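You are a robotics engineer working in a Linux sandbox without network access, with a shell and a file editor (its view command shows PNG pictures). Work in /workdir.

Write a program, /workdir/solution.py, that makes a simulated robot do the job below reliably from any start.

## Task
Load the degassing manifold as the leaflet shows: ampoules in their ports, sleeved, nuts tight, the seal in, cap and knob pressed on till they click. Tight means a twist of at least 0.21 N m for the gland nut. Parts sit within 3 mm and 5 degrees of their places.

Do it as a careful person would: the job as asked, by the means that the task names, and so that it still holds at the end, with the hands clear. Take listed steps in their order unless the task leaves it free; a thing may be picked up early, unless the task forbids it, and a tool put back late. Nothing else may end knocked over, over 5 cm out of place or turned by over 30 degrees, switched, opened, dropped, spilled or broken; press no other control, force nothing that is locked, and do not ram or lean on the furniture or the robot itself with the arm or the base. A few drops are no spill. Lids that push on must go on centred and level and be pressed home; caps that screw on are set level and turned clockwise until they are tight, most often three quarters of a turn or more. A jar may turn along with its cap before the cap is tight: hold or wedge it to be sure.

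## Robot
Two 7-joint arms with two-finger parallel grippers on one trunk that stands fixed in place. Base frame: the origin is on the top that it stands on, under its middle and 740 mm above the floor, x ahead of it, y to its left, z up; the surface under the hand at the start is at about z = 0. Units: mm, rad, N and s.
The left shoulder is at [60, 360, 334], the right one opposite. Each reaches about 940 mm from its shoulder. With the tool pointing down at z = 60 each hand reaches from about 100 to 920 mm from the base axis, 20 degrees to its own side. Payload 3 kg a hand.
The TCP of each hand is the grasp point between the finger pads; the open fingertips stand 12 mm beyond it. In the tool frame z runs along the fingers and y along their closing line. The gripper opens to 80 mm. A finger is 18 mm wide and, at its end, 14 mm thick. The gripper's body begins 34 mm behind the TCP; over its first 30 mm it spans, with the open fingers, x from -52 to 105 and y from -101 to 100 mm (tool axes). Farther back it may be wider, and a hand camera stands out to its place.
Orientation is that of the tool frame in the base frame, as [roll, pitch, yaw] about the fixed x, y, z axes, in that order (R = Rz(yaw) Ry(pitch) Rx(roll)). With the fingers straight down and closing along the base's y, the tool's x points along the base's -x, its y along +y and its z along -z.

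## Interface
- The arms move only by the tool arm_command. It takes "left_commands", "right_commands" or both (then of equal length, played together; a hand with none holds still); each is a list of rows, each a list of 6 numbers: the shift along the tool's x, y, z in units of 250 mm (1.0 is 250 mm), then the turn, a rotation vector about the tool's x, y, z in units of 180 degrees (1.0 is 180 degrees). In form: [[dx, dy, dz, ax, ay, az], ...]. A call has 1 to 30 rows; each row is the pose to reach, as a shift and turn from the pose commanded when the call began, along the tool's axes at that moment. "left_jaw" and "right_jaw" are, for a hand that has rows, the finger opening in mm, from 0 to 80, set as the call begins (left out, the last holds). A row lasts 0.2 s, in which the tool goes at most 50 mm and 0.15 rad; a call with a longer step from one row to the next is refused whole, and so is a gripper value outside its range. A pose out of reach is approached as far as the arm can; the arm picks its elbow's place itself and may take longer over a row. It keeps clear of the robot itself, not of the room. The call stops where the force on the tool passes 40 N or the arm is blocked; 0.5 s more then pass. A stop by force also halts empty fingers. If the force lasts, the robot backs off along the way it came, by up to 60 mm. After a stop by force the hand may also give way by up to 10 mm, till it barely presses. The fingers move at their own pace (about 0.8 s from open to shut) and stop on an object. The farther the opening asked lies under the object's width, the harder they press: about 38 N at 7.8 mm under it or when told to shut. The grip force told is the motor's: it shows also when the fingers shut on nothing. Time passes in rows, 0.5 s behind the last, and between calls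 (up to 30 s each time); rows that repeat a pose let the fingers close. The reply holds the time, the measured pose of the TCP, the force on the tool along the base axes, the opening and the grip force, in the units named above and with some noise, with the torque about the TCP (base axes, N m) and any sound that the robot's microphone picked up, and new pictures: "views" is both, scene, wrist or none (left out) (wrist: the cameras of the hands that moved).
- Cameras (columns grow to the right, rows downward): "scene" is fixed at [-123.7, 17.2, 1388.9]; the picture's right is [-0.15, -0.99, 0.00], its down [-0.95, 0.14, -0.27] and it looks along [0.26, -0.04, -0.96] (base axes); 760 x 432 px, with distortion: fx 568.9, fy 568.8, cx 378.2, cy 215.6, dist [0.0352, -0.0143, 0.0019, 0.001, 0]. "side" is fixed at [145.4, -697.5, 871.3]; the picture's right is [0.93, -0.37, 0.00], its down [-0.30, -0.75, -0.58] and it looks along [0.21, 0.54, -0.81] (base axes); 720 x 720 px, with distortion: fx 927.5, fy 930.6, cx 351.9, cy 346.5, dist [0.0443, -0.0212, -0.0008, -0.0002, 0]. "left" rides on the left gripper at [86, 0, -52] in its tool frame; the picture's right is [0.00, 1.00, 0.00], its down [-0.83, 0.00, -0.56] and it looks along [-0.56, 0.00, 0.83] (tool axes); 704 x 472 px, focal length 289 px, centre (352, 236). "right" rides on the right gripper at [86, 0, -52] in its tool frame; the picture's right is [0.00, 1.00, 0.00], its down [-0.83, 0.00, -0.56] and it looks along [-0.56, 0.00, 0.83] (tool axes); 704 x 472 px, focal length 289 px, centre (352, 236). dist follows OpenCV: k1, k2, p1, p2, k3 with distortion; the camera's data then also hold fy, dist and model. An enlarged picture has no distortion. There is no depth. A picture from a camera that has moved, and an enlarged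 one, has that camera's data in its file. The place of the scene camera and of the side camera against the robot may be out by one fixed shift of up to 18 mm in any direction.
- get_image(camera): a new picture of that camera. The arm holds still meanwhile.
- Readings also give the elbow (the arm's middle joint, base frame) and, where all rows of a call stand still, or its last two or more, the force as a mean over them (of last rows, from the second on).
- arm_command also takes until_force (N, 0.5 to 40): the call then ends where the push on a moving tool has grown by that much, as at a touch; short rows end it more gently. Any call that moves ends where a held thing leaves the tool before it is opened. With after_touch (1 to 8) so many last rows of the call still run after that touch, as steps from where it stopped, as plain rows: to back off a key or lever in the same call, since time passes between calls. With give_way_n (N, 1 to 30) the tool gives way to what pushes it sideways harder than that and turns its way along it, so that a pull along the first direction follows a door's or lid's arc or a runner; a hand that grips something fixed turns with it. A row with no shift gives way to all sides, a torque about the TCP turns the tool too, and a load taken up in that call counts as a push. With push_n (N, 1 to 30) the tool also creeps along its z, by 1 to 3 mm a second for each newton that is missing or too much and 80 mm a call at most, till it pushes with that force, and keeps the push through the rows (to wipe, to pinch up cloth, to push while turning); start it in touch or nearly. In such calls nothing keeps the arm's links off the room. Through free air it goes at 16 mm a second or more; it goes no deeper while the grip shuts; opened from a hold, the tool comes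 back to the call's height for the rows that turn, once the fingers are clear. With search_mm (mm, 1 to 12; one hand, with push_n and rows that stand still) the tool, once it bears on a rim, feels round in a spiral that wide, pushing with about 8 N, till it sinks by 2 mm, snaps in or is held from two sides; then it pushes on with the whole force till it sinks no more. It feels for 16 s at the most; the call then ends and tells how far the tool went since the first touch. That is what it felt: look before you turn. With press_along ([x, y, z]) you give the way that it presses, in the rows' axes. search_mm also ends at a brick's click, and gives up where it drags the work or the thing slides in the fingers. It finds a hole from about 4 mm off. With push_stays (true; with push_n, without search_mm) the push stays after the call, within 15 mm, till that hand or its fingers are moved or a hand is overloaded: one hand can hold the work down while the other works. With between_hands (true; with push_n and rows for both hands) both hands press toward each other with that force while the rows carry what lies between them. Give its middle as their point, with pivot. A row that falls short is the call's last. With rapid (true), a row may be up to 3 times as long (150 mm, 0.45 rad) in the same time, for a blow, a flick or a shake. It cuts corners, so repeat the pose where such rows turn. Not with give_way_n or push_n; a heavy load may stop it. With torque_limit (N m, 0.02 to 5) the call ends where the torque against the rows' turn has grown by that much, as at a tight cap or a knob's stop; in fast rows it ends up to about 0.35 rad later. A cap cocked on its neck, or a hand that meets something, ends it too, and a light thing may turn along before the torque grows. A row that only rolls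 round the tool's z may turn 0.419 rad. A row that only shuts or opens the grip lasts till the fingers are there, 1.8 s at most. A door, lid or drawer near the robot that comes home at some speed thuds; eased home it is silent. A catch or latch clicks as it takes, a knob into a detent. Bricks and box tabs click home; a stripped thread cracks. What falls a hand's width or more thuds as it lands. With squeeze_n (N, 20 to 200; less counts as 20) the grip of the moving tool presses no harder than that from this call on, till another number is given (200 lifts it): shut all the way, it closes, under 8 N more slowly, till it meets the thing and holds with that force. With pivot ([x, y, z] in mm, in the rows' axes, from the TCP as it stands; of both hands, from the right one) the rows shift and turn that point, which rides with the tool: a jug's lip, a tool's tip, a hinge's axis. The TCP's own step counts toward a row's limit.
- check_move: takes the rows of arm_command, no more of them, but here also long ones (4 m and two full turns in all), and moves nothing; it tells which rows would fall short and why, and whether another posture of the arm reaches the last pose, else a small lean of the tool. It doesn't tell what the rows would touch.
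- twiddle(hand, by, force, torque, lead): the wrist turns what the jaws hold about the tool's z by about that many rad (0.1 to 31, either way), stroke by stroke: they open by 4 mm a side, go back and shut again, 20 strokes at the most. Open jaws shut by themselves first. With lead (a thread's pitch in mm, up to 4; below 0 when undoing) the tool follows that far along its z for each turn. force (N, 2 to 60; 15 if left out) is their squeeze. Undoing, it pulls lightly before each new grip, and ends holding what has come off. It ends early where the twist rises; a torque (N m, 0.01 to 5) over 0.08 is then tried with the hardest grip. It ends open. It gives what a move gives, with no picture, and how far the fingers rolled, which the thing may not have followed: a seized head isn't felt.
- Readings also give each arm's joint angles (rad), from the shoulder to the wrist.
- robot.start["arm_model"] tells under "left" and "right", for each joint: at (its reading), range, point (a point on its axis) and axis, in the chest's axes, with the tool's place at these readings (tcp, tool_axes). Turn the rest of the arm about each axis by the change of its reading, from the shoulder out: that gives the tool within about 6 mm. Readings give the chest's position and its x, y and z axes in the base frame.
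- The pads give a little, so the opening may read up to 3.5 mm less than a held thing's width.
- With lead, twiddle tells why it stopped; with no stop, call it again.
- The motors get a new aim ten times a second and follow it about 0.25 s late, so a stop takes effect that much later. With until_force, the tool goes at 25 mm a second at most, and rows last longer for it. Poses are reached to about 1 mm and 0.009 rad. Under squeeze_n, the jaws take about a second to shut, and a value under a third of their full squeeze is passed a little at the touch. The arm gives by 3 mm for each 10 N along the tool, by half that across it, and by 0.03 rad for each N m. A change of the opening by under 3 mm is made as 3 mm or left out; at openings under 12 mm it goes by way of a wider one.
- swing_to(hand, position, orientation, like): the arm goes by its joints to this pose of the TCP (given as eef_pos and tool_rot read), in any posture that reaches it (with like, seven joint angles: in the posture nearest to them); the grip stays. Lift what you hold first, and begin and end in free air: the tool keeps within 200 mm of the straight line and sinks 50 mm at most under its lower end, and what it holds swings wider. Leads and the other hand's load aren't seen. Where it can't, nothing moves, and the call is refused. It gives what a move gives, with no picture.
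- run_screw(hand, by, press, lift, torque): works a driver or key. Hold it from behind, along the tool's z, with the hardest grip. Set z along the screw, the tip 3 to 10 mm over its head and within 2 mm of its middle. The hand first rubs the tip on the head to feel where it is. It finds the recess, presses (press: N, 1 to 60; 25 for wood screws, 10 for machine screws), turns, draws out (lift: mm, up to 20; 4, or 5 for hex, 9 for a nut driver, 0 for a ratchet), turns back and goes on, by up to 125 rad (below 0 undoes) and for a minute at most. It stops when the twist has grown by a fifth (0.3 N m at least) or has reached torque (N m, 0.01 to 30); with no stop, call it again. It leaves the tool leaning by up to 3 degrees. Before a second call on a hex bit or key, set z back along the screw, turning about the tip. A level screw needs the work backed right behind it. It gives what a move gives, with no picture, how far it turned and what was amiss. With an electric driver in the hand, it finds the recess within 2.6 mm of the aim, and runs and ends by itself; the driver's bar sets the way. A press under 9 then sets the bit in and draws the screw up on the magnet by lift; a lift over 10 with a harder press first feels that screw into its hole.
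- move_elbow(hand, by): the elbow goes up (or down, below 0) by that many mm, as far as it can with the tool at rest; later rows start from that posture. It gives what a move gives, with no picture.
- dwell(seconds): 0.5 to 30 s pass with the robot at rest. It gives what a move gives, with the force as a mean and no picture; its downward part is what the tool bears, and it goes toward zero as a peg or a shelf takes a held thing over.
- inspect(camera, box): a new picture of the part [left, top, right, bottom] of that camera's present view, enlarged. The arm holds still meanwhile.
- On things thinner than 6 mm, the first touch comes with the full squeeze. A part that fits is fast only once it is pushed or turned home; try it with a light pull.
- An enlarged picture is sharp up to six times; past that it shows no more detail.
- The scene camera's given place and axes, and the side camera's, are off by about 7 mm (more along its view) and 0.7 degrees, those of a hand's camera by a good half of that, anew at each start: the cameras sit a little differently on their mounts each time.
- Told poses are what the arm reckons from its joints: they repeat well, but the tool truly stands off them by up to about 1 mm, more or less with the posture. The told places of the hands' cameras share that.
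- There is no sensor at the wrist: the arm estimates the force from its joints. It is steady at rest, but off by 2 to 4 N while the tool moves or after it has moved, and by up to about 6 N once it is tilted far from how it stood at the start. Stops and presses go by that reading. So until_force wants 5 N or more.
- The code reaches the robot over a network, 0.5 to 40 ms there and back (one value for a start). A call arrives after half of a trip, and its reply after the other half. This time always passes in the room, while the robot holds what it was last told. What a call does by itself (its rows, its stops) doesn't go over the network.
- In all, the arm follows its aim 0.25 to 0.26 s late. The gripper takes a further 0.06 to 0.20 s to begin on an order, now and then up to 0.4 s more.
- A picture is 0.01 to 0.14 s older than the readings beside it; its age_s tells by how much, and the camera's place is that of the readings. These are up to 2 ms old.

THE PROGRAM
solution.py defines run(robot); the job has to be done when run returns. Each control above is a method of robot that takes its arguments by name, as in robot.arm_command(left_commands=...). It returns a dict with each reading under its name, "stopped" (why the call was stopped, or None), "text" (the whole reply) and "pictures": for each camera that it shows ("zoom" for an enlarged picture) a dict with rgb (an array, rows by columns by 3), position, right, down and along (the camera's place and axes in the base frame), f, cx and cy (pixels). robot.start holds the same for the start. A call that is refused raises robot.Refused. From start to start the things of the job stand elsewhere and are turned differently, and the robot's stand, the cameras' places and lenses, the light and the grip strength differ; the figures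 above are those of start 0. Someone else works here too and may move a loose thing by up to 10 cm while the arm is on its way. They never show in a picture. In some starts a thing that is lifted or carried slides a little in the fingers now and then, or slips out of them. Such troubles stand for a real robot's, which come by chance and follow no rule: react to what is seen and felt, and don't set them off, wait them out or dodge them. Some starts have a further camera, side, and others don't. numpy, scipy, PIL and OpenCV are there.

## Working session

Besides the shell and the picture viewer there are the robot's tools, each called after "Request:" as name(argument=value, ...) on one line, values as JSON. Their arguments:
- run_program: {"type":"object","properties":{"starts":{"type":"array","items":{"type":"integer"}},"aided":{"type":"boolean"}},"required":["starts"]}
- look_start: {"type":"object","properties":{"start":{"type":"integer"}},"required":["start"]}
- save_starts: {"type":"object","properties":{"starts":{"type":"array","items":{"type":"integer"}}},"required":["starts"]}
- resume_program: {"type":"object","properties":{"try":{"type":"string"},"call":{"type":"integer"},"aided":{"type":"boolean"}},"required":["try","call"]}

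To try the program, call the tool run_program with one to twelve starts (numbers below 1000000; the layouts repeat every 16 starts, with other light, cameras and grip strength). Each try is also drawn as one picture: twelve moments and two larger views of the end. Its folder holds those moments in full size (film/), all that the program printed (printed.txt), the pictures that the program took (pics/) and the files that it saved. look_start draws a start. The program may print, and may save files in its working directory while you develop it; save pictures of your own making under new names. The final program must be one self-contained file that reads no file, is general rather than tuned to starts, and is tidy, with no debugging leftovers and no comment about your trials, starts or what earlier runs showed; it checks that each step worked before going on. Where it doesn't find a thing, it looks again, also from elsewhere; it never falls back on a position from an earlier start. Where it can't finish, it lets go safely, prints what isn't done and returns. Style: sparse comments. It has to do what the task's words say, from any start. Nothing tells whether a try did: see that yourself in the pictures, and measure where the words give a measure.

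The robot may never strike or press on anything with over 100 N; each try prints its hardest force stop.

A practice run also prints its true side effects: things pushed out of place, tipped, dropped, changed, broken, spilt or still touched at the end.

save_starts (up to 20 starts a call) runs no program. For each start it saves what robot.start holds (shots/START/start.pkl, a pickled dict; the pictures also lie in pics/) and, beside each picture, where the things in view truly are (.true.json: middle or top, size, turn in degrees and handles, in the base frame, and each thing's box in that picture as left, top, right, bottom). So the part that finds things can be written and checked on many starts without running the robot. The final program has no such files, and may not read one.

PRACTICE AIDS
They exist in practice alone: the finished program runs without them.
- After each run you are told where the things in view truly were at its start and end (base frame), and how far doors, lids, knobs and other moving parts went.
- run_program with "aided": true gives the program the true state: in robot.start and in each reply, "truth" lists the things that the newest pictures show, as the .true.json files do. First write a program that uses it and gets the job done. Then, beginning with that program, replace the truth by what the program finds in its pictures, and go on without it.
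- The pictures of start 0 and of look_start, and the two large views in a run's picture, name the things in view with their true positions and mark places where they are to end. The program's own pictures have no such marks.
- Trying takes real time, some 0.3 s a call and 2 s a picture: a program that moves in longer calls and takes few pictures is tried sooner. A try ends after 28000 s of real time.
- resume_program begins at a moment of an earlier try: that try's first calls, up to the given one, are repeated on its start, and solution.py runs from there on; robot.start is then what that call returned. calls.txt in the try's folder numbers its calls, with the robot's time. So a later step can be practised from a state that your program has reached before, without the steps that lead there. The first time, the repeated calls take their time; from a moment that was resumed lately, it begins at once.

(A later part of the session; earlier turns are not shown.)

Request:
run_program(starts=[400,401,402,403,404,405,406,407,408,409,410,411])

```text
start 400: the program ran to its end; ended at 40 s after 34 calls; force stops 0; side effects: none; picture: runs/057_start400/film.png
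truly, at the start (base frame, mm): green banded ampoule middle [406.0, -71.0, 32.0], turned -90.0 degrees; seal sleeve middle [399.0, 142.0, 6.0], turned 104.0 degrees; red banded ampoule middle [406.0, 13.0, 32.0], turned -90.0 degrees; seal sleeve middle [222.0, 292.0, 6.0], turned -76.0 degrees; yellow banded ampoule middle [406.0, -113.0, 32.0], turned -90.0 degrees; seal sleeve middle [135.0, 35.0, 6.0], turned 140.0 degrees; blue banded ampoule middle [406.0, -29.0, 32.0], turned -90.0 degrees; seal sleeve middle [189.0, 58.0, 6.0], turned -50.0 degrees; port seal middle [415.0, 210.0, 6.0], turned 34.0 degrees; gland nut middle [428.0, -276.0, 12.0], turned -55.0 degrees; gland nut middle [392.0, -481.0, 12.0], turned 8.0 degrees; gland nut middle [217.0, -303.0, 12.0], turned -93.0 degrees; gland nut middle [396.0, -214.0, 12.0], turned -5.0 degrees; port cap middle [536.0, 238.0, 10.0], turned -112.0 degrees; vent knob middle [187.0, -143.0, 9.0], turned 158.0 degrees; manifold leaflet middle [570.0, -43.0, 133.0], turned -91.0 degrees
truly, at the end (base frame, mm): green banded ampoule middle [406.0, -71.0, 32.0], turned -90.0 degrees; seal sleeve middle [399.0, 142.0, 6.0], turned 104.0 degrees; red banded ampoule middle [406.0, 13.0, 32.0], turned -90.0 degrees; seal sleeve middle [222.0, 292.0, 6.0], turned -76.0 degrees; yellow banded ampoule middle [406.0, -113.0, 32.0], turned -90.0 degrees; seal sleeve middle [135.0, 35.0, 6.0], turned 140.0 degrees; blue banded ampoule middle [406.0, -29.0, 32.0], turned -90.0 degrees; seal sleeve middle [189.0, 58.0, 6.0], turned -50.0 degrees; port seal middle [415.0, 210.0, 6.0], turned 34.0 degrees; gland nut middle [428.0, -276.0, 12.0], turned -55.0 degrees; gland nut middle [392.0, -481.0, 12.0], turned 8.0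 degrees; gland nut middle [217.0, -303.0, 12.0], turned -93.0 degrees; gland nut middle [396.0, -214.0, 12.0], turned -5.0 degrees; port cap middle [536.0, 238.0, 10.0], turned -112.0 degrees; vent knob middle [187.0, -143.0, 9.0], turned 158.0 degrees; degassing manifold block middle [286.0, -50.0, 33.0], turned -90.0 degrees
survey only; missing []

start 401: the program ran to its end; ended at 40 s after 34 calls; force stops 0; side effects: none; picture: runs/057_start401/film.png
truly, at the start (base frame, mm): green banded ampoule middle [406.0, 129.0, 32.0], turned -90.0 degrees; seal sleeve middle [445.0, 337.0, 6.0], turned 94.0 degrees; red banded ampoule middle [406.0, 213.0, 32.0], turned -90.0 degrees; seal sleeve middle [191.0, 179.0, 6.0], turned 37.0 degrees; yellow banded ampoule middle [406.0, 87.0, 32.0], turned -90.0 degrees; seal sleeve middle [257.0, 406.0, 6.0], turned 113.0 degrees; blue banded ampoule middle [406.0, 171.0, 32.0], turned -90.0 degrees; seal sleeve middle [386.0, 421.0, 6.0], turned -60.0 degrees; port seal middle [384.0, 495.0, 6.0], turned -179.0 degrees; gland nut middle [326.0, -238.0, 12.0], turned -34.0 degrees; gland nut middle [101.0, 159.0, 12.0], turned -157.0 degrees; gland nut middle [204.0, -115.0, 12.0], turned -146.0 degrees; gland nut middle [446.0, 72.0, 12.0], turned -6.0 degrees; port cap middle [218.0, 523.0, 10.0], turned -4.0 degrees; vent knob middle [292.0, -117.0, 9.0], turned -93.0 degrees; manifold leaflet middle [580.0, 150.0, 133.0], turned -90.0 degrees
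truly, at the end (base frame, mm): green banded ampoule middle [406.0, 129.0, 32.0], turned -90.0 degrees; seal sleeve middle [445.0, 337.0, 6.0], turned 94.0 degrees; red banded ampoule middle [406.0, 213.0, 32.0], turned -90.0 degrees; seal sleeve middle [191.0, 179.0, 6.0], turned 37.0 degrees; yellow banded ampoule middle [406.0, 87.0, 32.0], turned -90.0 degrees; seal sleeve middle [257.0, 406.0, 6.0], turned 113.0 degrees; blue banded ampoule middle [406.0, 171.0, 32.0], turned -90.0 degrees; seal sleeve middle [386.0, 421.0, 6.0], turned -60.0 degrees; port seal middle [384.0, 495.0, 6.0], turned -179.0 degrees; gland nut middle [326.0, -238.0, 12.0], turned -34.0 degrees; gland nut middle [101.0, 159.0, 12.0], turned -157.0 degrees; gland nut middle [204.0, -115.0, 12.0], turned -146.0 degrees; gland nut middle [446.0, 72.0, 12.0], turned -6.0 degrees; port cap middle [218.0, 523.0, 10.0], turned -4.0 degrees; vent knob middle [292.0, -117.0, 9.0], turned -93.0 degrees; degassing manifold block middle [286.0, 150.0, 33.0], turned -90.0 degrees
survey only; missing []

start 402: the program ran to its end; ended at 40 s after 34 calls; force stops 0; side effects: none; picture: runs/057_start402/film.png
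truly, at the start (base frame, mm): green banded ampoule middle [356.0, 129.0, 32.0], turned -90.0 degrees; seal sleeve middle [361.0, 471.0, 6.0], turned 78.0 degrees; red banded ampoule middle [356.0, 213.0, 32.0], turned -90.0 degrees; seal sleeve middle [135.0, 233.0, 6.0], turned 130.0 degrees; yellow banded ampoule middle [356.0, 87.0, 32.0], turned -90.0 degrees; blue banded ampoule middle [356.0, 171.0, 32.0], turned -90.0 degrees; seal sleeve middle [57.0, 231.0, 6.0], turned 71.0 degrees; port seal middle [152.0, 437.0, 6.0], turned 121.0 degrees; gland nut middle [450.0, -29.0, 12.0], turned -126.0 degrees; gland nut middle [80.0, 35.0, 12.0], turned 97.0 degrees; gland nut middle [372.0, -188.0, 12.0], turned -119.0 degrees; gland nut middle [199.0, -109.0, 12.0], turned -2.0 degrees; port cap middle [230.0, 418.0, 10.0], turned -135.0 degrees; vent knob middle [59.0, 98.0, 9.0], turned 68.0 degrees; manifold leaflet middle [493.0, 247.0, 133.0], turned -91.0 degrees; ring binder middle [491.0, 750.0, 159.0], turned -90.0 degrees
truly, at the end (base frame, mm): green banded ampoule middle [356.0, 129.0, 32.0], turned -90.0 degrees; seal sleeve middle [361.0, 471.0, 6.0], turned 78.0 degrees; red banded ampoule middle [356.0, 213.0, 32.0], turned -90.0 degrees; seal sleeve middle [135.0, 233.0, 6.0], turned 130.0 degrees; yellow banded ampoule middle [356.0, 87.0, 32.0], turned -90.0 degrees; seal sleeve middle [54.0, 490.0, 6.0], turned -129.0 degrees; blue banded ampoule middle [356.0, 171.0, 32.0], turned -90.0 degrees; seal sleeve middle [57.0, 231.0, 6.0], turned 71.0 degrees; port seal middle [152.0, 437.0, 6.0], turned 121.0 degrees; gland nut middle [450.0, -29.0, 12.0], turned -126.0 degrees; gland nut middle [80.0, 35.0, 12.0], turned 97.0 degrees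; gland nut middle [372.0, -188.0, 12.0], turned -119.0 degrees; gland nut middle [199.0, -109.0, 12.0], turned -2.0 degrees; port cap middle [230.0, 418.0, 10.0], turned -135.0 degrees; vent knob middle [59.0, 98.0, 9.0], turned 68.0 degrees; manifold leaflet middle [493.0, 247.0, 133.0], turned -91.0 degrees
survey only; missing []

start 403: the program ran to its end; ended at 42 s after 34 calls; force stops 0; side effects: none; picture: runs/057_start403/film.png
truly, at the start (base frame, mm): green banded ampoule middle [456.0, -21.0, 32.0], turned -90.0 degrees; seal sleeve middle [253.0, 252.0, 6.0], turned 124.0 degrees; red banded ampoule middle [456.0, 63.0, 32.0], turned -90.0 degrees; seal sleeve middle [523.0, 264.0, 6.0], turned -138.0 degrees; yellow banded ampoule middle [456.0, -63.0, 32.0], turned -90.0 degrees; seal sleeve middle [171.0, -35.0, 6.0], turned 100.0 degrees; blue banded ampoule middle [456.0, 21.0, 32.0], turned -90.0 degrees; seal sleeve middle [234.0, 387.0, 6.0], turned 77.0 degrees; port seal middle [344.0, 289.0, 6.0], turned -172.0 degrees; gland nut middle [191.0, -155.0, 12.0], turned -37.0 degrees; gland nut middle [429.0, -193.0, 12.0], turned 25.0 degrees; gland nut middle [246.0, -322.0, 12.0], turned -71.0 degrees; gland nut middle [455.0, -253.0, 12.0], turned -22.0 degrees; port cap middle [494.0, -110.0, 10.0], turned 153.0 degrees; vent knob middle [348.0, -332.0, 9.0], turned -160.0 degrees; manifold leaflet middle [630.0, 0.0, 133.0], turned -90.0 degrees
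truly, at the end (base frame, mm): green banded ampoule middle [456.0, -21.0, 32.0], turned -90.0 degrees; seal sleeve middle [253.0, 252.0, 6.0], turned 124.0 degrees; red banded ampoule middle [456.0, 63.0, 32.0], turned -90.0 degrees; seal sleeve middle [523.0, 264.0, 6.0], turned -138.0 degrees; yellow banded ampoule middle [456.0, -63.0, 32.0], turned -90.0 degrees; seal sleeve middle [171.0, -35.0, 6.0], turned 100.0 degrees; blue banded ampoule middle [456.0, 21.0, 32.0], turned -90.0 degrees; seal sleeve middle [234.0, 387.0, 6.0], turned 77.0 degrees; port seal middle [344.0, 289.0, 6.0], turned -172.0 degrees; gland nut middle [191.0, -155.0, 12.0], turned -37.0 degrees; gland nut middle [429.0, -193.0, 12.0], turned 25.0 degrees; gland nut middle [246.0, -322.0, 12.0], turned -71.0 degrees; gland nut middle [455.0, -253.0, 12.0], turned -22.0 degrees; port cap middle [494.0, -110.0, 10.0], turned 153.0 degrees; vent knob middle [348.0, -332.0, 9.0], turned -160.0 degrees; degassing manifold block middle [336.0, 0.0, 33.0], turned -90.0 degrees
survey only; missing []

start 404: the program ran to its end; ended at 41 s after 34 calls; force stops 0; side effects: none; picture: runs/057_start404/film.png
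truly, at the start (base frame, mm): green banded ampoule middle [456.0, -21.0, 32.0], turned -90.0 degrees; seal sleeve middle [205.0, -4.0, 6.0], turned -144.0 degrees; red banded ampoule middle [456.0, 63.0, 32.0], turned -90.0 degrees; seal sleeve middle [449.0, 374.0, 6.0], turned -94.0 degrees; yellow banded ampoule middle [456.0, -63.0, 32.0], turned -90.0 degrees; seal sleeve middle [370.0, 381.0, 6.0], turned -37.0 degrees; blue banded ampoule middle [456.0, 21.0, 32.0], turned -90.0 degrees; seal sleeve middle [256.0, 311.0, 6.0], turned 21.0 degrees; port seal middle [289.0, 387.0, 6.0], turned 9.0 degrees; gland nut middle [421.0, -278.0, 12.0], turned 176.0 degrees; gland nut middle [496.0, -90.0, 12.0], turned 94.0 degrees; gland nut middle [284.0, -298.0, 12.0], turned -179.0 degrees; gland nut middle [303.0, -429.0, 12.0], turned -165.0 degrees; port cap middle [150.0, 85.0, 10.0], turned 163.0 degrees; vent knob middle [213.0, -303.0, 9.0], turned 145.0 degrees; manifold leaflet middle [630.0, 0.0, 133.0], turned -90.0 degrees
truly, at the end (base frame, mm): green banded ampoule middle [456.0, -21.0, 32.0], turned -90.0 degrees; seal sleeve middle [205.0, -4.0, 6.0], turned -144.0 degrees; red banded ampoule middle [456.0, 63.0, 32.0], turned -90.0 degrees; seal sleeve middle [449.0, 374.0, 6.0], turned -94.0 degrees; yellow banded ampoule middle [456.0, -63.0, 32.0], turned -90.0 degrees; seal sleeve middle [370.0, 381.0, 6.0], turned -37.0 degrees; blue banded ampoule middle [456.0, 21.0, 32.0], turned -90.0 degrees; seal sleeve middle [256.0, 311.0, 6.0], turned 21.0 degrees; port seal middle [289.0, 387.0, 6.0], turned 9.0 degrees; gland nut middle [421.0, -278.0, 12.0], turned 176.0 degrees; gland nut middle [496.0, -90.0, 12.0], turned 94.0 degrees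; gland nut middle [284.0, -298.0, 12.0], turned -179.0 degrees; gland nut middle [303.0, -429.0, 12.0], turned -165.0 degrees; port cap middle [150.0, 85.0, 10.0], turned 163.0 degrees; vent knob middle [213.0, -303.0, 9.0], turned 145.0 degrees; degassing manifold block middle [336.0, 0.0, 33.0], turned -90.0 degrees
survey only; missing []

start 405: the program ran to its end; ended at 40 s after 34 calls; force stops 0; side effects: none; picture: runs/057_start405/film.png
truly, at the start (base frame, mm): green banded ampoule middle [456.0, 129.0, 32.0], turned -90.0 degrees; seal sleeve middle [168.0, 158.0, 6.0], turned 159.0 degrees; red banded ampoule middle [456.0, 213.0, 32.0], turned -90.0 degrees; seal sleeve middle [429.0, 483.0, 6.0], turned 5.0 degrees; yellow banded ampoule middle [456.0, 87.0, 32.0], turned -90.0 degrees; seal sleeve middle [238.0, 261.0, 6.0], turned 138.0 degrees; blue banded ampoule middle [456.0, 171.0, 32.0], turned -90.0 degrees; seal sleeve middle [483.0, 321.0, 6.0], turned 20.0 degrees; port seal middle [216.0, 481.0, 6.0], turned -79.0 degrees; gland nut middle [466.0, -8.0, 12.0], turned 133.0 degrees; gland nut middle [310.0, -139.0, 12.0], turned -97.0 degrees; gland nut middle [410.0, -173.0, 12.0], turned 136.0 degrees; gland nut middle [209.0, -150.0, 12.0], turned 176.0 degrees; port cap middle [431.0, 372.0, 10.0], turned 78.0 degrees; vent knob middle [501.0, -100.0, 9.0], turned 72.0 degrees; manifold leaflet middle [630.0, 150.0, 133.0], turned -90.0 degrees
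truly, at the end (base frame, mm): green banded ampoule middle [456.0, 129.0, 32.0], turned -90.0 degrees; seal sleeve middle [168.0, 158.0, 6.0], turned 159.0 degrees; red banded ampoule middle [456.0, 213.0, 32.0], turned -90.0 degrees; seal sleeve middle [429.0, 483.0, 6.0], turned 5.0 degrees; yellow banded ampoule middle [456.0, 87.0, 32.0], turned -90.0 degrees; seal sleeve middle [238.0, 261.0, 6.0], turned 138.0 degrees; blue banded ampoule middle [456.0, 171.0, 32.0], turned -90.0 degrees; seal sleeve middle [483.0, 321.0, 6.0], turned 20.0 degrees; port seal middle [216.0, 481.0, 6.0], turned -79.0 degrees; gland nut middle [466.0, -8.0, 12.0], turned 133.0 degrees; gland nut middle [310.0, -139.0, 12.0], turned -97.0 degrees; gland nut middle [410.0, -173.0, 12.0], turned 136.0 degrees; gland nut middle [209.0, -150.0, 12.0], turned 176.0 degrees; port cap middle [431.0, 372.0, 10.0], turned 78.0 degrees; vent knob middle [501.0, -100.0, 9.0], turned 72.0 degrees; degassing manifold block middle [336.0, 150.0, 33.0], turned -90.0 degrees
survey only; missing []

start 406: the program ran to its end; ended at 40 s after 34 calls; force stops 0; side effects: none; picture: runs/057_start406/film.png
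truly, at the start (base frame, mm): green banded ampoule middle [456.0, -121.0, 32.0], turned -90.0 degrees; seal sleeve middle [490.0, -86.0, 6.0], turned 106.0 degrees; red banded ampoule middle [456.0, -37.0, 32.0], turned -90.0 degrees; seal sleeve middle [270.0, 261.0, 6.0], turned -17.0 degrees; yellow banded ampoule middle [456.0, -163.0, 32.0], turned -90.0 degrees; seal sleeve middle [495.0, -7.0, 6.0], turned 60.0 degrees; blue banded ampoule middle [456.0, -79.0, 32.0], turned -90.0 degrees; seal sleeve middle [195.0, -53.0, 6.0], turned 100.0 degrees; port seal middle [468.0, 73.0, 6.0], turned -46.0 degrees; gland nut middle [241.0, -114.0, 12.0], turned 65.0 degrees; gland nut middle [482.0, -324.0, 12.0], turned -4.0 degrees; gland nut middle [421.0, -200.0, 12.0], turned -90.0 degrees; gland nut middle [181.0, -231.0, 12.0], turned -79.0 degrees; port cap middle [463.0, 293.0, 10.0], turned 83.0 degrees; vent knob middle [219.0, -419.0, 9.0], turned 125.0 degrees; manifold leaflet middle [630.0, -112.0, 133.0], turned -90.0 degrees
truly, at the end (base frame, mm): green banded ampoule middle [456.0, -121.0, 32.0], turned -90.0 degrees; seal sleeve middle [490.0, -86.0, 6.0], turned 106.0 degrees; red banded ampoule middle [456.0, -37.0, 32.0], turned -90.0 degrees; seal sleeve middle [270.0, 261.0, 6.0], turned -17.0 degrees; yellow banded ampoule middle [456.0, -163.0, 32.0], turned -90.0 degrees; seal sleeve middle [495.0, -7.0, 6.0], turned 60.0 degrees; blue banded ampoule middle [456.0, -79.0, 32.0], turned -90.0 degrees; seal sleeve middle [195.0, -53.0, 6.0], turned 100.0 degrees; port seal middle [468.0, 73.0, 6.0], turned -46.0 degrees; gland nut middle [241.0, -114.0, 12.0], turned 65.0 degrees; gland nut middle [482.0, -324.0, 12.0], turned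 -4.0 degrees; gland nut middle [421.0, -200.0, 12.0], turned -90.0 degrees; gland nut middle [181.0, -231.0, 12.0], turned -79.0 degrees; port cap middle [463.0, 293.0, 10.0], turned 83.0 degrees; vent knob middle [219.0, -419.0, 9.0], turned 125.0 degrees; degassing manifold block middle [336.0, -100.0, 33.0], turned -90.0 degrees
survey only; missing []

start 407: the program ran to its end; ended at 50 s after 37 calls; force stops 0; side effects: none; picture: runs/057_start407/film.png
truly, at the start (base frame, mm): green banded ampoule middle [456.0, -221.0, 32.0], turned -90.0 degrees; seal sleeve middle [474.0, 115.0, 6.0], turned 21.0 degrees; red banded ampoule middle [456.0, -137.0, 32.0], turned -90.0 degrees; seal sleeve middle [177.0, 104.0, 6.0], turned 142.0 degrees; yellow banded ampoule middle [456.0, -263.0, 32.0], turned -90.0 degrees; seal sleeve middle [549.0, 48.0, 6.0], turned 2.0 degrees; blue banded ampoule middle [456.0, -179.0, 32.0], turned -90.0 degrees; seal sleeve middle [137.0, -134.0, 6.0], turned -122.0 degrees; port seal middle [364.0, 100.0, 6.0], turned 20.0 degrees; gland nut middle [453.0, -361.0, 12.0], turned 151.0 degrees; gland nut middle [154.0, -484.0, 12.0], turned 31.0 degrees; gland nut middle [309.0, -475.0, 12.0], turned -77.0 degrees; gland nut middle [208.0, -254.0, 12.0], turned 103.0 degrees; port cap middle [203.0, -79.0, 10.0], turned 162.0 degrees; vent knob middle [287.0, -540.0, 9.0], turned -168.0 degrees; manifold leaflet middle [626.0, -253.0, 133.0], turned -90.0 degrees
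truly, at the end (base frame, mm): green banded ampoule middle [456.0, -221.0, 32.0], turned -90.0 degrees; seal sleeve middle [474.0, 115.0, 6.0], turned 21.0 degrees; red banded ampoule middle [456.0, -137.0, 32.0], turned -90.0 degrees; seal sleeve middle [177.0, 104.0, 6.0], turned 142.0 degrees; yellow banded ampoule middle [456.0, -263.0, 32.0], turned -90.0 degrees; seal sleeve middle [549.0, 48.0, 6.0], turned 2.0 degrees; blue banded ampoule middle [456.0, -179.0, 32.0], turned -90.0 degrees; seal sleeve middle [137.0, -134.0, 6.0], turned -122.0 degrees; port seal middle [364.0, 100.0, 6.0], turned 20.0 degrees; gland nut middle [453.0, -361.0, 12.0], turned 151.0 degrees; gland nut middle [154.0, -484.0, 12.0], turned 31.0 degrees; gland nut middle [309.0, -475.0, 12.0], turned -77.0 degrees; gland nut middle [208.0, -254.0, 12.0], turned 103.0 degrees; port cap middle [203.0, -79.0, 10.0], turned 162.0 degrees; vent knob middle [287.0, -540.0, 9.0], turned -168.0 degrees; degassing manifold block middle [336.0, -200.0, 33.0], turned -90.0 degrees
survey only; missing []

start 408: the program ran to its end; ended at 41 s after 34 calls; force stops 0; side effects: none; picture: runs/057_start408/film.png
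truly, at the start (base frame, mm): green banded ampoule middle [456.0, -21.0, 32.0], turned -90.0 degrees; seal sleeve middle [421.0, 92.0, 6.0], turned -155.0 degrees; red banded ampoule middle [456.0, 63.0, 32.0], turned -90.0 degrees; seal sleeve middle [154.0, 239.0, 6.0], turned 47.0 degrees; yellow banded ampoule middle [456.0, -63.0, 32.0], turned -90.0 degrees; seal sleeve middle [330.0, 325.0, 6.0], turned 149.0 degrees; blue banded ampoule middle [456.0, 21.0, 32.0], turned -90.0 degrees; seal sleeve middle [286.0, 387.0, 6.0], turned -23.0 degrees; port seal middle [171.0, 377.0, 6.0], turned -176.0 degrees; gland nut middle [492.0, -220.0, 12.0], turned -156.0 degrees; gland nut middle [181.0, -134.0, 12.0], turned -88.0 degrees; gland nut middle [168.0, -38.0, 12.0], turned -65.0 degrees; gland nut middle [307.0, -343.0, 12.0], turned 178.0 degrees; port cap middle [210.0, 93.0, 10.0], turned -147.0 degrees; vent knob middle [459.0, -300.0, 9.0], turned 172.0 degrees; manifold leaflet middle [613.0, 84.0, 133.0], turned -94.0 degrees
truly, at the end (base frame, mm): green banded ampoule middle [456.0, -21.0, 32.0], turned -90.0 degrees; seal sleeve middle [421.0, 92.0, 6.0], turned -155.0 degrees; red banded ampoule middle [456.0, 63.0, 32.0], turned -90.0 degrees; seal sleeve middle [154.0, 239.0, 6.0], turned 47.0 degrees; yellow banded ampoule middle [456.0, -63.0, 32.0], turned -90.0 degrees; seal sleeve middle [330.0, 325.0, 6.0], turned 149.0 degrees; blue banded ampoule middle [456.0, 21.0, 32.0], turned -90.0 degrees; seal sleeve middle [286.0, 387.0, 6.0], turned -23.0 degrees; port seal middle [171.0, 377.0, 6.0], turned -176.0 degrees; gland nut middle [492.0, -220.0, 12.0], turned -156.0 degrees; gland nut middle [181.0, -134.0, 12.0], turned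 -88.0 degrees; gland nut middle [168.0, -38.0, 12.0], turned -65.0 degrees; gland nut middle [307.0, -343.0, 12.0], turned 178.0 degrees; port cap middle [210.0, 93.0, 10.0], turned -147.0 degrees; vent knob middle [459.0, -300.0, 9.0], turned 172.0 degrees; manifold leaflet middle [613.0, 84.0, 133.0], turned -94.0 degrees
survey only; missing []

start 409: the program ran to its end; ended at 44 s after 35 calls; force stops 0; side effects: none; picture: runs/057_start409/film.png
truly, at the start (base frame, mm): green banded ampoule middle [406.0, 229.0, 32.0], turned -90.0 degrees; seal sleeve middle [403.0, 409.0, 6.0], turned 139.0 degrees; red banded ampoule middle [406.0, 313.0, 32.0], turned -90.0 degrees; seal sleeve middle [392.0, 503.0, 6.0], turned 101.0 degrees; yellow banded ampoule middle [406.0, 187.0, 32.0], turned -90.0 degrees; seal sleeve middle [274.0, 518.0, 6.0], turned -146.0 degrees; blue banded ampoule middle [406.0, 271.0, 32.0], turned -90.0 degrees; seal sleeve middle [471.0, 558.0, 6.0], turned 30.0 degrees; port seal middle [259.0, 596.0, 6.0], turned 83.0 degrees; gland nut middle [242.0, -36.0, 12.0], turned 6.0 degrees; gland nut middle [327.0, -118.0, 12.0], turned 29.0 degrees; gland nut middle [393.0, -20.0, 12.0], turned -163.0 degrees; gland nut middle [149.0, -7.0, 12.0], turned -12.0 degrees; port cap middle [111.0, 246.0, 10.0], turned -121.0 degrees; vent knob middle [418.0, 101.0, 9.0], turned 46.0 degrees; manifold leaflet middle [571.0, 230.0, 133.0], turned -93.0 degrees
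truly, at the end (base frame, mm): green banded ampoule middle [406.0, 229.0, 32.0], turned -90.0 degrees; seal sleeve middle [403.0, 409.0, 6.0], turned 139.0 degrees; red banded ampoule middle [406.0, 313.0, 32.0], turned -90.0 degrees; seal sleeve middle [392.0, 503.0, 6.0], turned 101.0 degrees; yellow banded ampoule middle [406.0, 187.0, 32.0], turned -90.0 degrees; seal sleeve middle [274.0, 518.0, 6.0], turned -146.0 degrees; blue banded ampoule middle [406.0, 271.0, 32.0], turned -90.0 degrees; seal sleeve middle [471.0, 558.0, 6.0], turned 30.0 degrees; port seal middle [259.0, 596.0, 6.0], turned 83.0 degrees; gland nut middle [242.0, -36.0, 12.0], turned 6.0 degrees; gland nut middle [327.0, -118.0, 12.0], turned 29.0 degrees; gland nut middle [393.0, -20.0, 12.0], turned -163.0 degrees; gland nut middle [149.0, -7.0, 12.0], turned -12.0 degrees; port cap middle [111.0, 246.0, 10.0], turned -121.0 degrees; vent knob middle [418.0, 101.0, 9.0], turned 46.0 degrees; degassing manifold block middle [286.0, 250.0, 33.0], turned -90.0 degrees
survey only; missing []

start 410: the program ran to its end; ended at 50 s after 38 calls; force stops 0; side effects: none; picture: runs/057_start410/film.png
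truly, at the start (base frame, mm): green banded ampoule middle [356.0, 179.0, 32.0], turned -90.0 degrees; seal sleeve middle [97.0, 222.0, 6.0], turned 103.0 degrees; red banded ampoule middle [356.0, 263.0, 32.0], turned -90.0 degrees; seal sleeve middle [357.0, 529.0, 6.0], turned 45.0 degrees; yellow banded ampoule middle [356.0, 137.0, 32.0], turned -90.0 degrees; seal sleeve middle [410.0, 415.0, 6.0], turned -24.0 degrees; blue banded ampoule middle [356.0, 221.0, 32.0], turned -90.0 degrees; seal sleeve middle [129.0, 264.0, 6.0], turned -39.0 degrees; port seal middle [153.0, 465.0, 6.0], turned -37.0 degrees; gland nut middle [33.0, -153.0, 12.0], turned -130.0 degrees; gland nut middle [346.0, -84.0, 12.0], turned -67.0 degrees; gland nut middle [186.0, -193.0, 12.0], turned -111.0 degrees; gland nut middle [233.0, -100.0, 12.0], turned 61.0 degrees; port cap middle [419.0, 561.0, 10.0], turned -22.0 degrees; vent knob middle [127.0, 139.0, 9.0], turned -38.0 degrees; manifold leaflet middle [517.0, 115.0, 133.0], turned -94.0 degrees
truly, at the end (base frame, mm): green banded ampoule middle [356.0, 179.0, 32.0], turned -90.0 degrees; seal sleeve middle [97.0, 222.0, 6.0], turned 103.0 degrees; red banded ampoule middle [356.0, 263.0, 32.0], turned -90.0 degrees; seal sleeve middle [357.0, 529.0, 6.0], turned 45.0 degrees; yellow banded ampoule middle [356.0, 137.0, 32.0], turned -90.0 degrees; seal sleeve middle [410.0, 415.0, 6.0], turned -24.0 degrees; blue banded ampoule middle [356.0, 221.0, 32.0], turned -90.0 degrees; seal sleeve middle [129.0, 264.0, 6.0], turned -39.0 degrees; port seal middle [153.0, 465.0, 6.0], turned -37.0 degrees; gland nut middle [33.0, -153.0, 12.0], turned -130.0 degrees; gland nut middle [346.0, -84.0, 12.0], turned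 -67.0 degrees; gland nut middle [186.0, -193.0, 12.0], turned -111.0 degrees; gland nut middle [233.0, -100.0, 12.0], turned 61.0 degrees; port cap middle [419.0, 561.0, 10.0], turned -22.0 degrees; vent knob middle [127.0, 139.0, 9.0], turned -38.0 degrees; degassing manifold block middle [236.0, 200.0, 33.0], turned -90.0 degrees
survey only; missing []

start 411: the program ran to its end; ended at 41 s after 34 calls; force stops 0; side effects: none; picture: runs/057_start411/film.png
truly, at the start (base frame, mm): green banded ampoule middle [456.0, -21.0, 32.0], turned -90.0 degrees; seal sleeve middle [149.0, 163.0, 6.0], turned 148.0 degrees; red banded ampoule middle [456.0, 63.0, 32.0], turned -90.0 degrees; seal sleeve middle [250.0, 151.0, 6.0], turned -32.0 degrees; yellow banded ampoule middle [456.0, -63.0, 32.0], turned -90.0 degrees; seal sleeve middle [434.0, 186.0, 6.0], turned 126.0 degrees; blue banded ampoule middle [456.0, 21.0, 32.0], turned -90.0 degrees; seal sleeve middle [290.0, 283.0, 6.0], turned -124.0 degrees; port seal middle [228.0, 68.0, 6.0], turned 76.0 degrees; gland nut middle [322.0, -251.0, 12.0], turned -166.0 degrees; gland nut middle [231.0, -146.0, 12.0], turned -58.0 degrees; gland nut middle [218.0, -227.0, 12.0], turned 111.0 degrees; gland nut middle [425.0, -233.0, 12.0], turned -148.0 degrees; port cap middle [426.0, 370.0, 10.0], turned -168.0 degrees; vent knob middle [397.0, -420.0, 9.0], turned 133.0 degrees; manifold leaflet middle [603.0, -20.0, 133.0], turned -96.0 degrees
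truly, at the end (base frame, mm): green banded ampoule middle [456.0, -21.0, 32.0], turned -90.0 degrees; seal sleeve middle [149.0, 163.0, 6.0], turned 148.0 degrees; red banded ampoule middle [456.0, 63.0, 32.0], turned -90.0 degrees; seal sleeve middle [250.0, 151.0, 6.0], turned -32.0 degrees; yellow banded ampoule middle [456.0, -63.0, 32.0], turned -90.0 degrees; seal sleeve middle [434.0, 186.0, 6.0], turned 126.0 degrees; blue banded ampoule middle [456.0, 21.0, 32.0], turned -90.0 degrees; seal sleeve middle [290.0, 283.0, 6.0], turned -124.0 degrees; port seal middle [228.0, 68.0, 6.0], turned 76.0 degrees; gland nut middle [322.0, -251.0, 12.0], turned -166.0 degrees; gland nut middle [231.0, -146.0, 12.0], turned -58.0 degrees; gland nut middle [218.0, -227.0, 12.0], turned 111.0 degrees; gland nut middle [425.0, -233.0, 12.0], turned -148.0 degrees; port cap middle [426.0, 370.0, 10.0], turned -168.0 degrees; vent knob middle [397.0, -420.0, 9.0], turned 133.0 degrees; degassing manifold block middle [336.0, 0.0, 33.0], turned -90.0 degrees
survey only; missing []
```

```bash
cd /workdir; python3 tmp/sv.py 057
```

```text
057_start400 n 15 worst 1.7 rack [-1.6 -0.4] man [ 0.4 -0.2] gazes 0 mishaps []   
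057_start401 n 15 worst 1.9 rack [-0.4  0.1] man [ 0.  -0.1] gazes 0 mishaps []   
057_start402 n 15 worst 3.1 rack [-0.2 -0.1] man [ 0.4 -0.1] gazes 0 mishaps [] BAD [('ring binder', [491.0, 750.0], -1)] [('sleeve', 'white', array([ 56., 491.,   0.]))]
057_start403 n 15 worst 5.2 rack [-0.3  2.6] man [-0.1 -0.3] gazes 0 mishaps []   
057_start404 n 15 worst 3.5 rack [-1.9 -1.6] man [-0.2 -0. ] gazes 0 mishaps []   
057_start405 n 15 worst 1.9 rack [-0.2 -1.7] man [0.  0.5] gazes 0 mishaps []   
057_start406 n 15 worst 2.4 rack [0.2 1.6] man [ 0.3 -0. ] gazes 0 mishaps []   
057_start407 n 15 worst 3.7 rack [-2.8 -4. ] man [0.1 0.6] gazes 1 mishaps []   
057_start408 n 15 worst 1.6 rack [0.3 0. ] man [-0.3 -0.6] gazes 0 mishaps []   
057_start409 n 15 worst 2.1 rack [-0.1 -0.8] man [0.  0.1] gazes 0 mishaps ['calibrate 0 there is no place to look fr']   
057_start410 n 15 worst 2.9 rack [-1.5 -1.6] man [ 0.2 -0.4] gazes 1 mishaps ['calibrate 0 there is no place to look fr']   
057_start411 n 15 worst 2.8 rack [-1.5  0.5] man [0.7 0. ] gazes 0 mishaps []   
```

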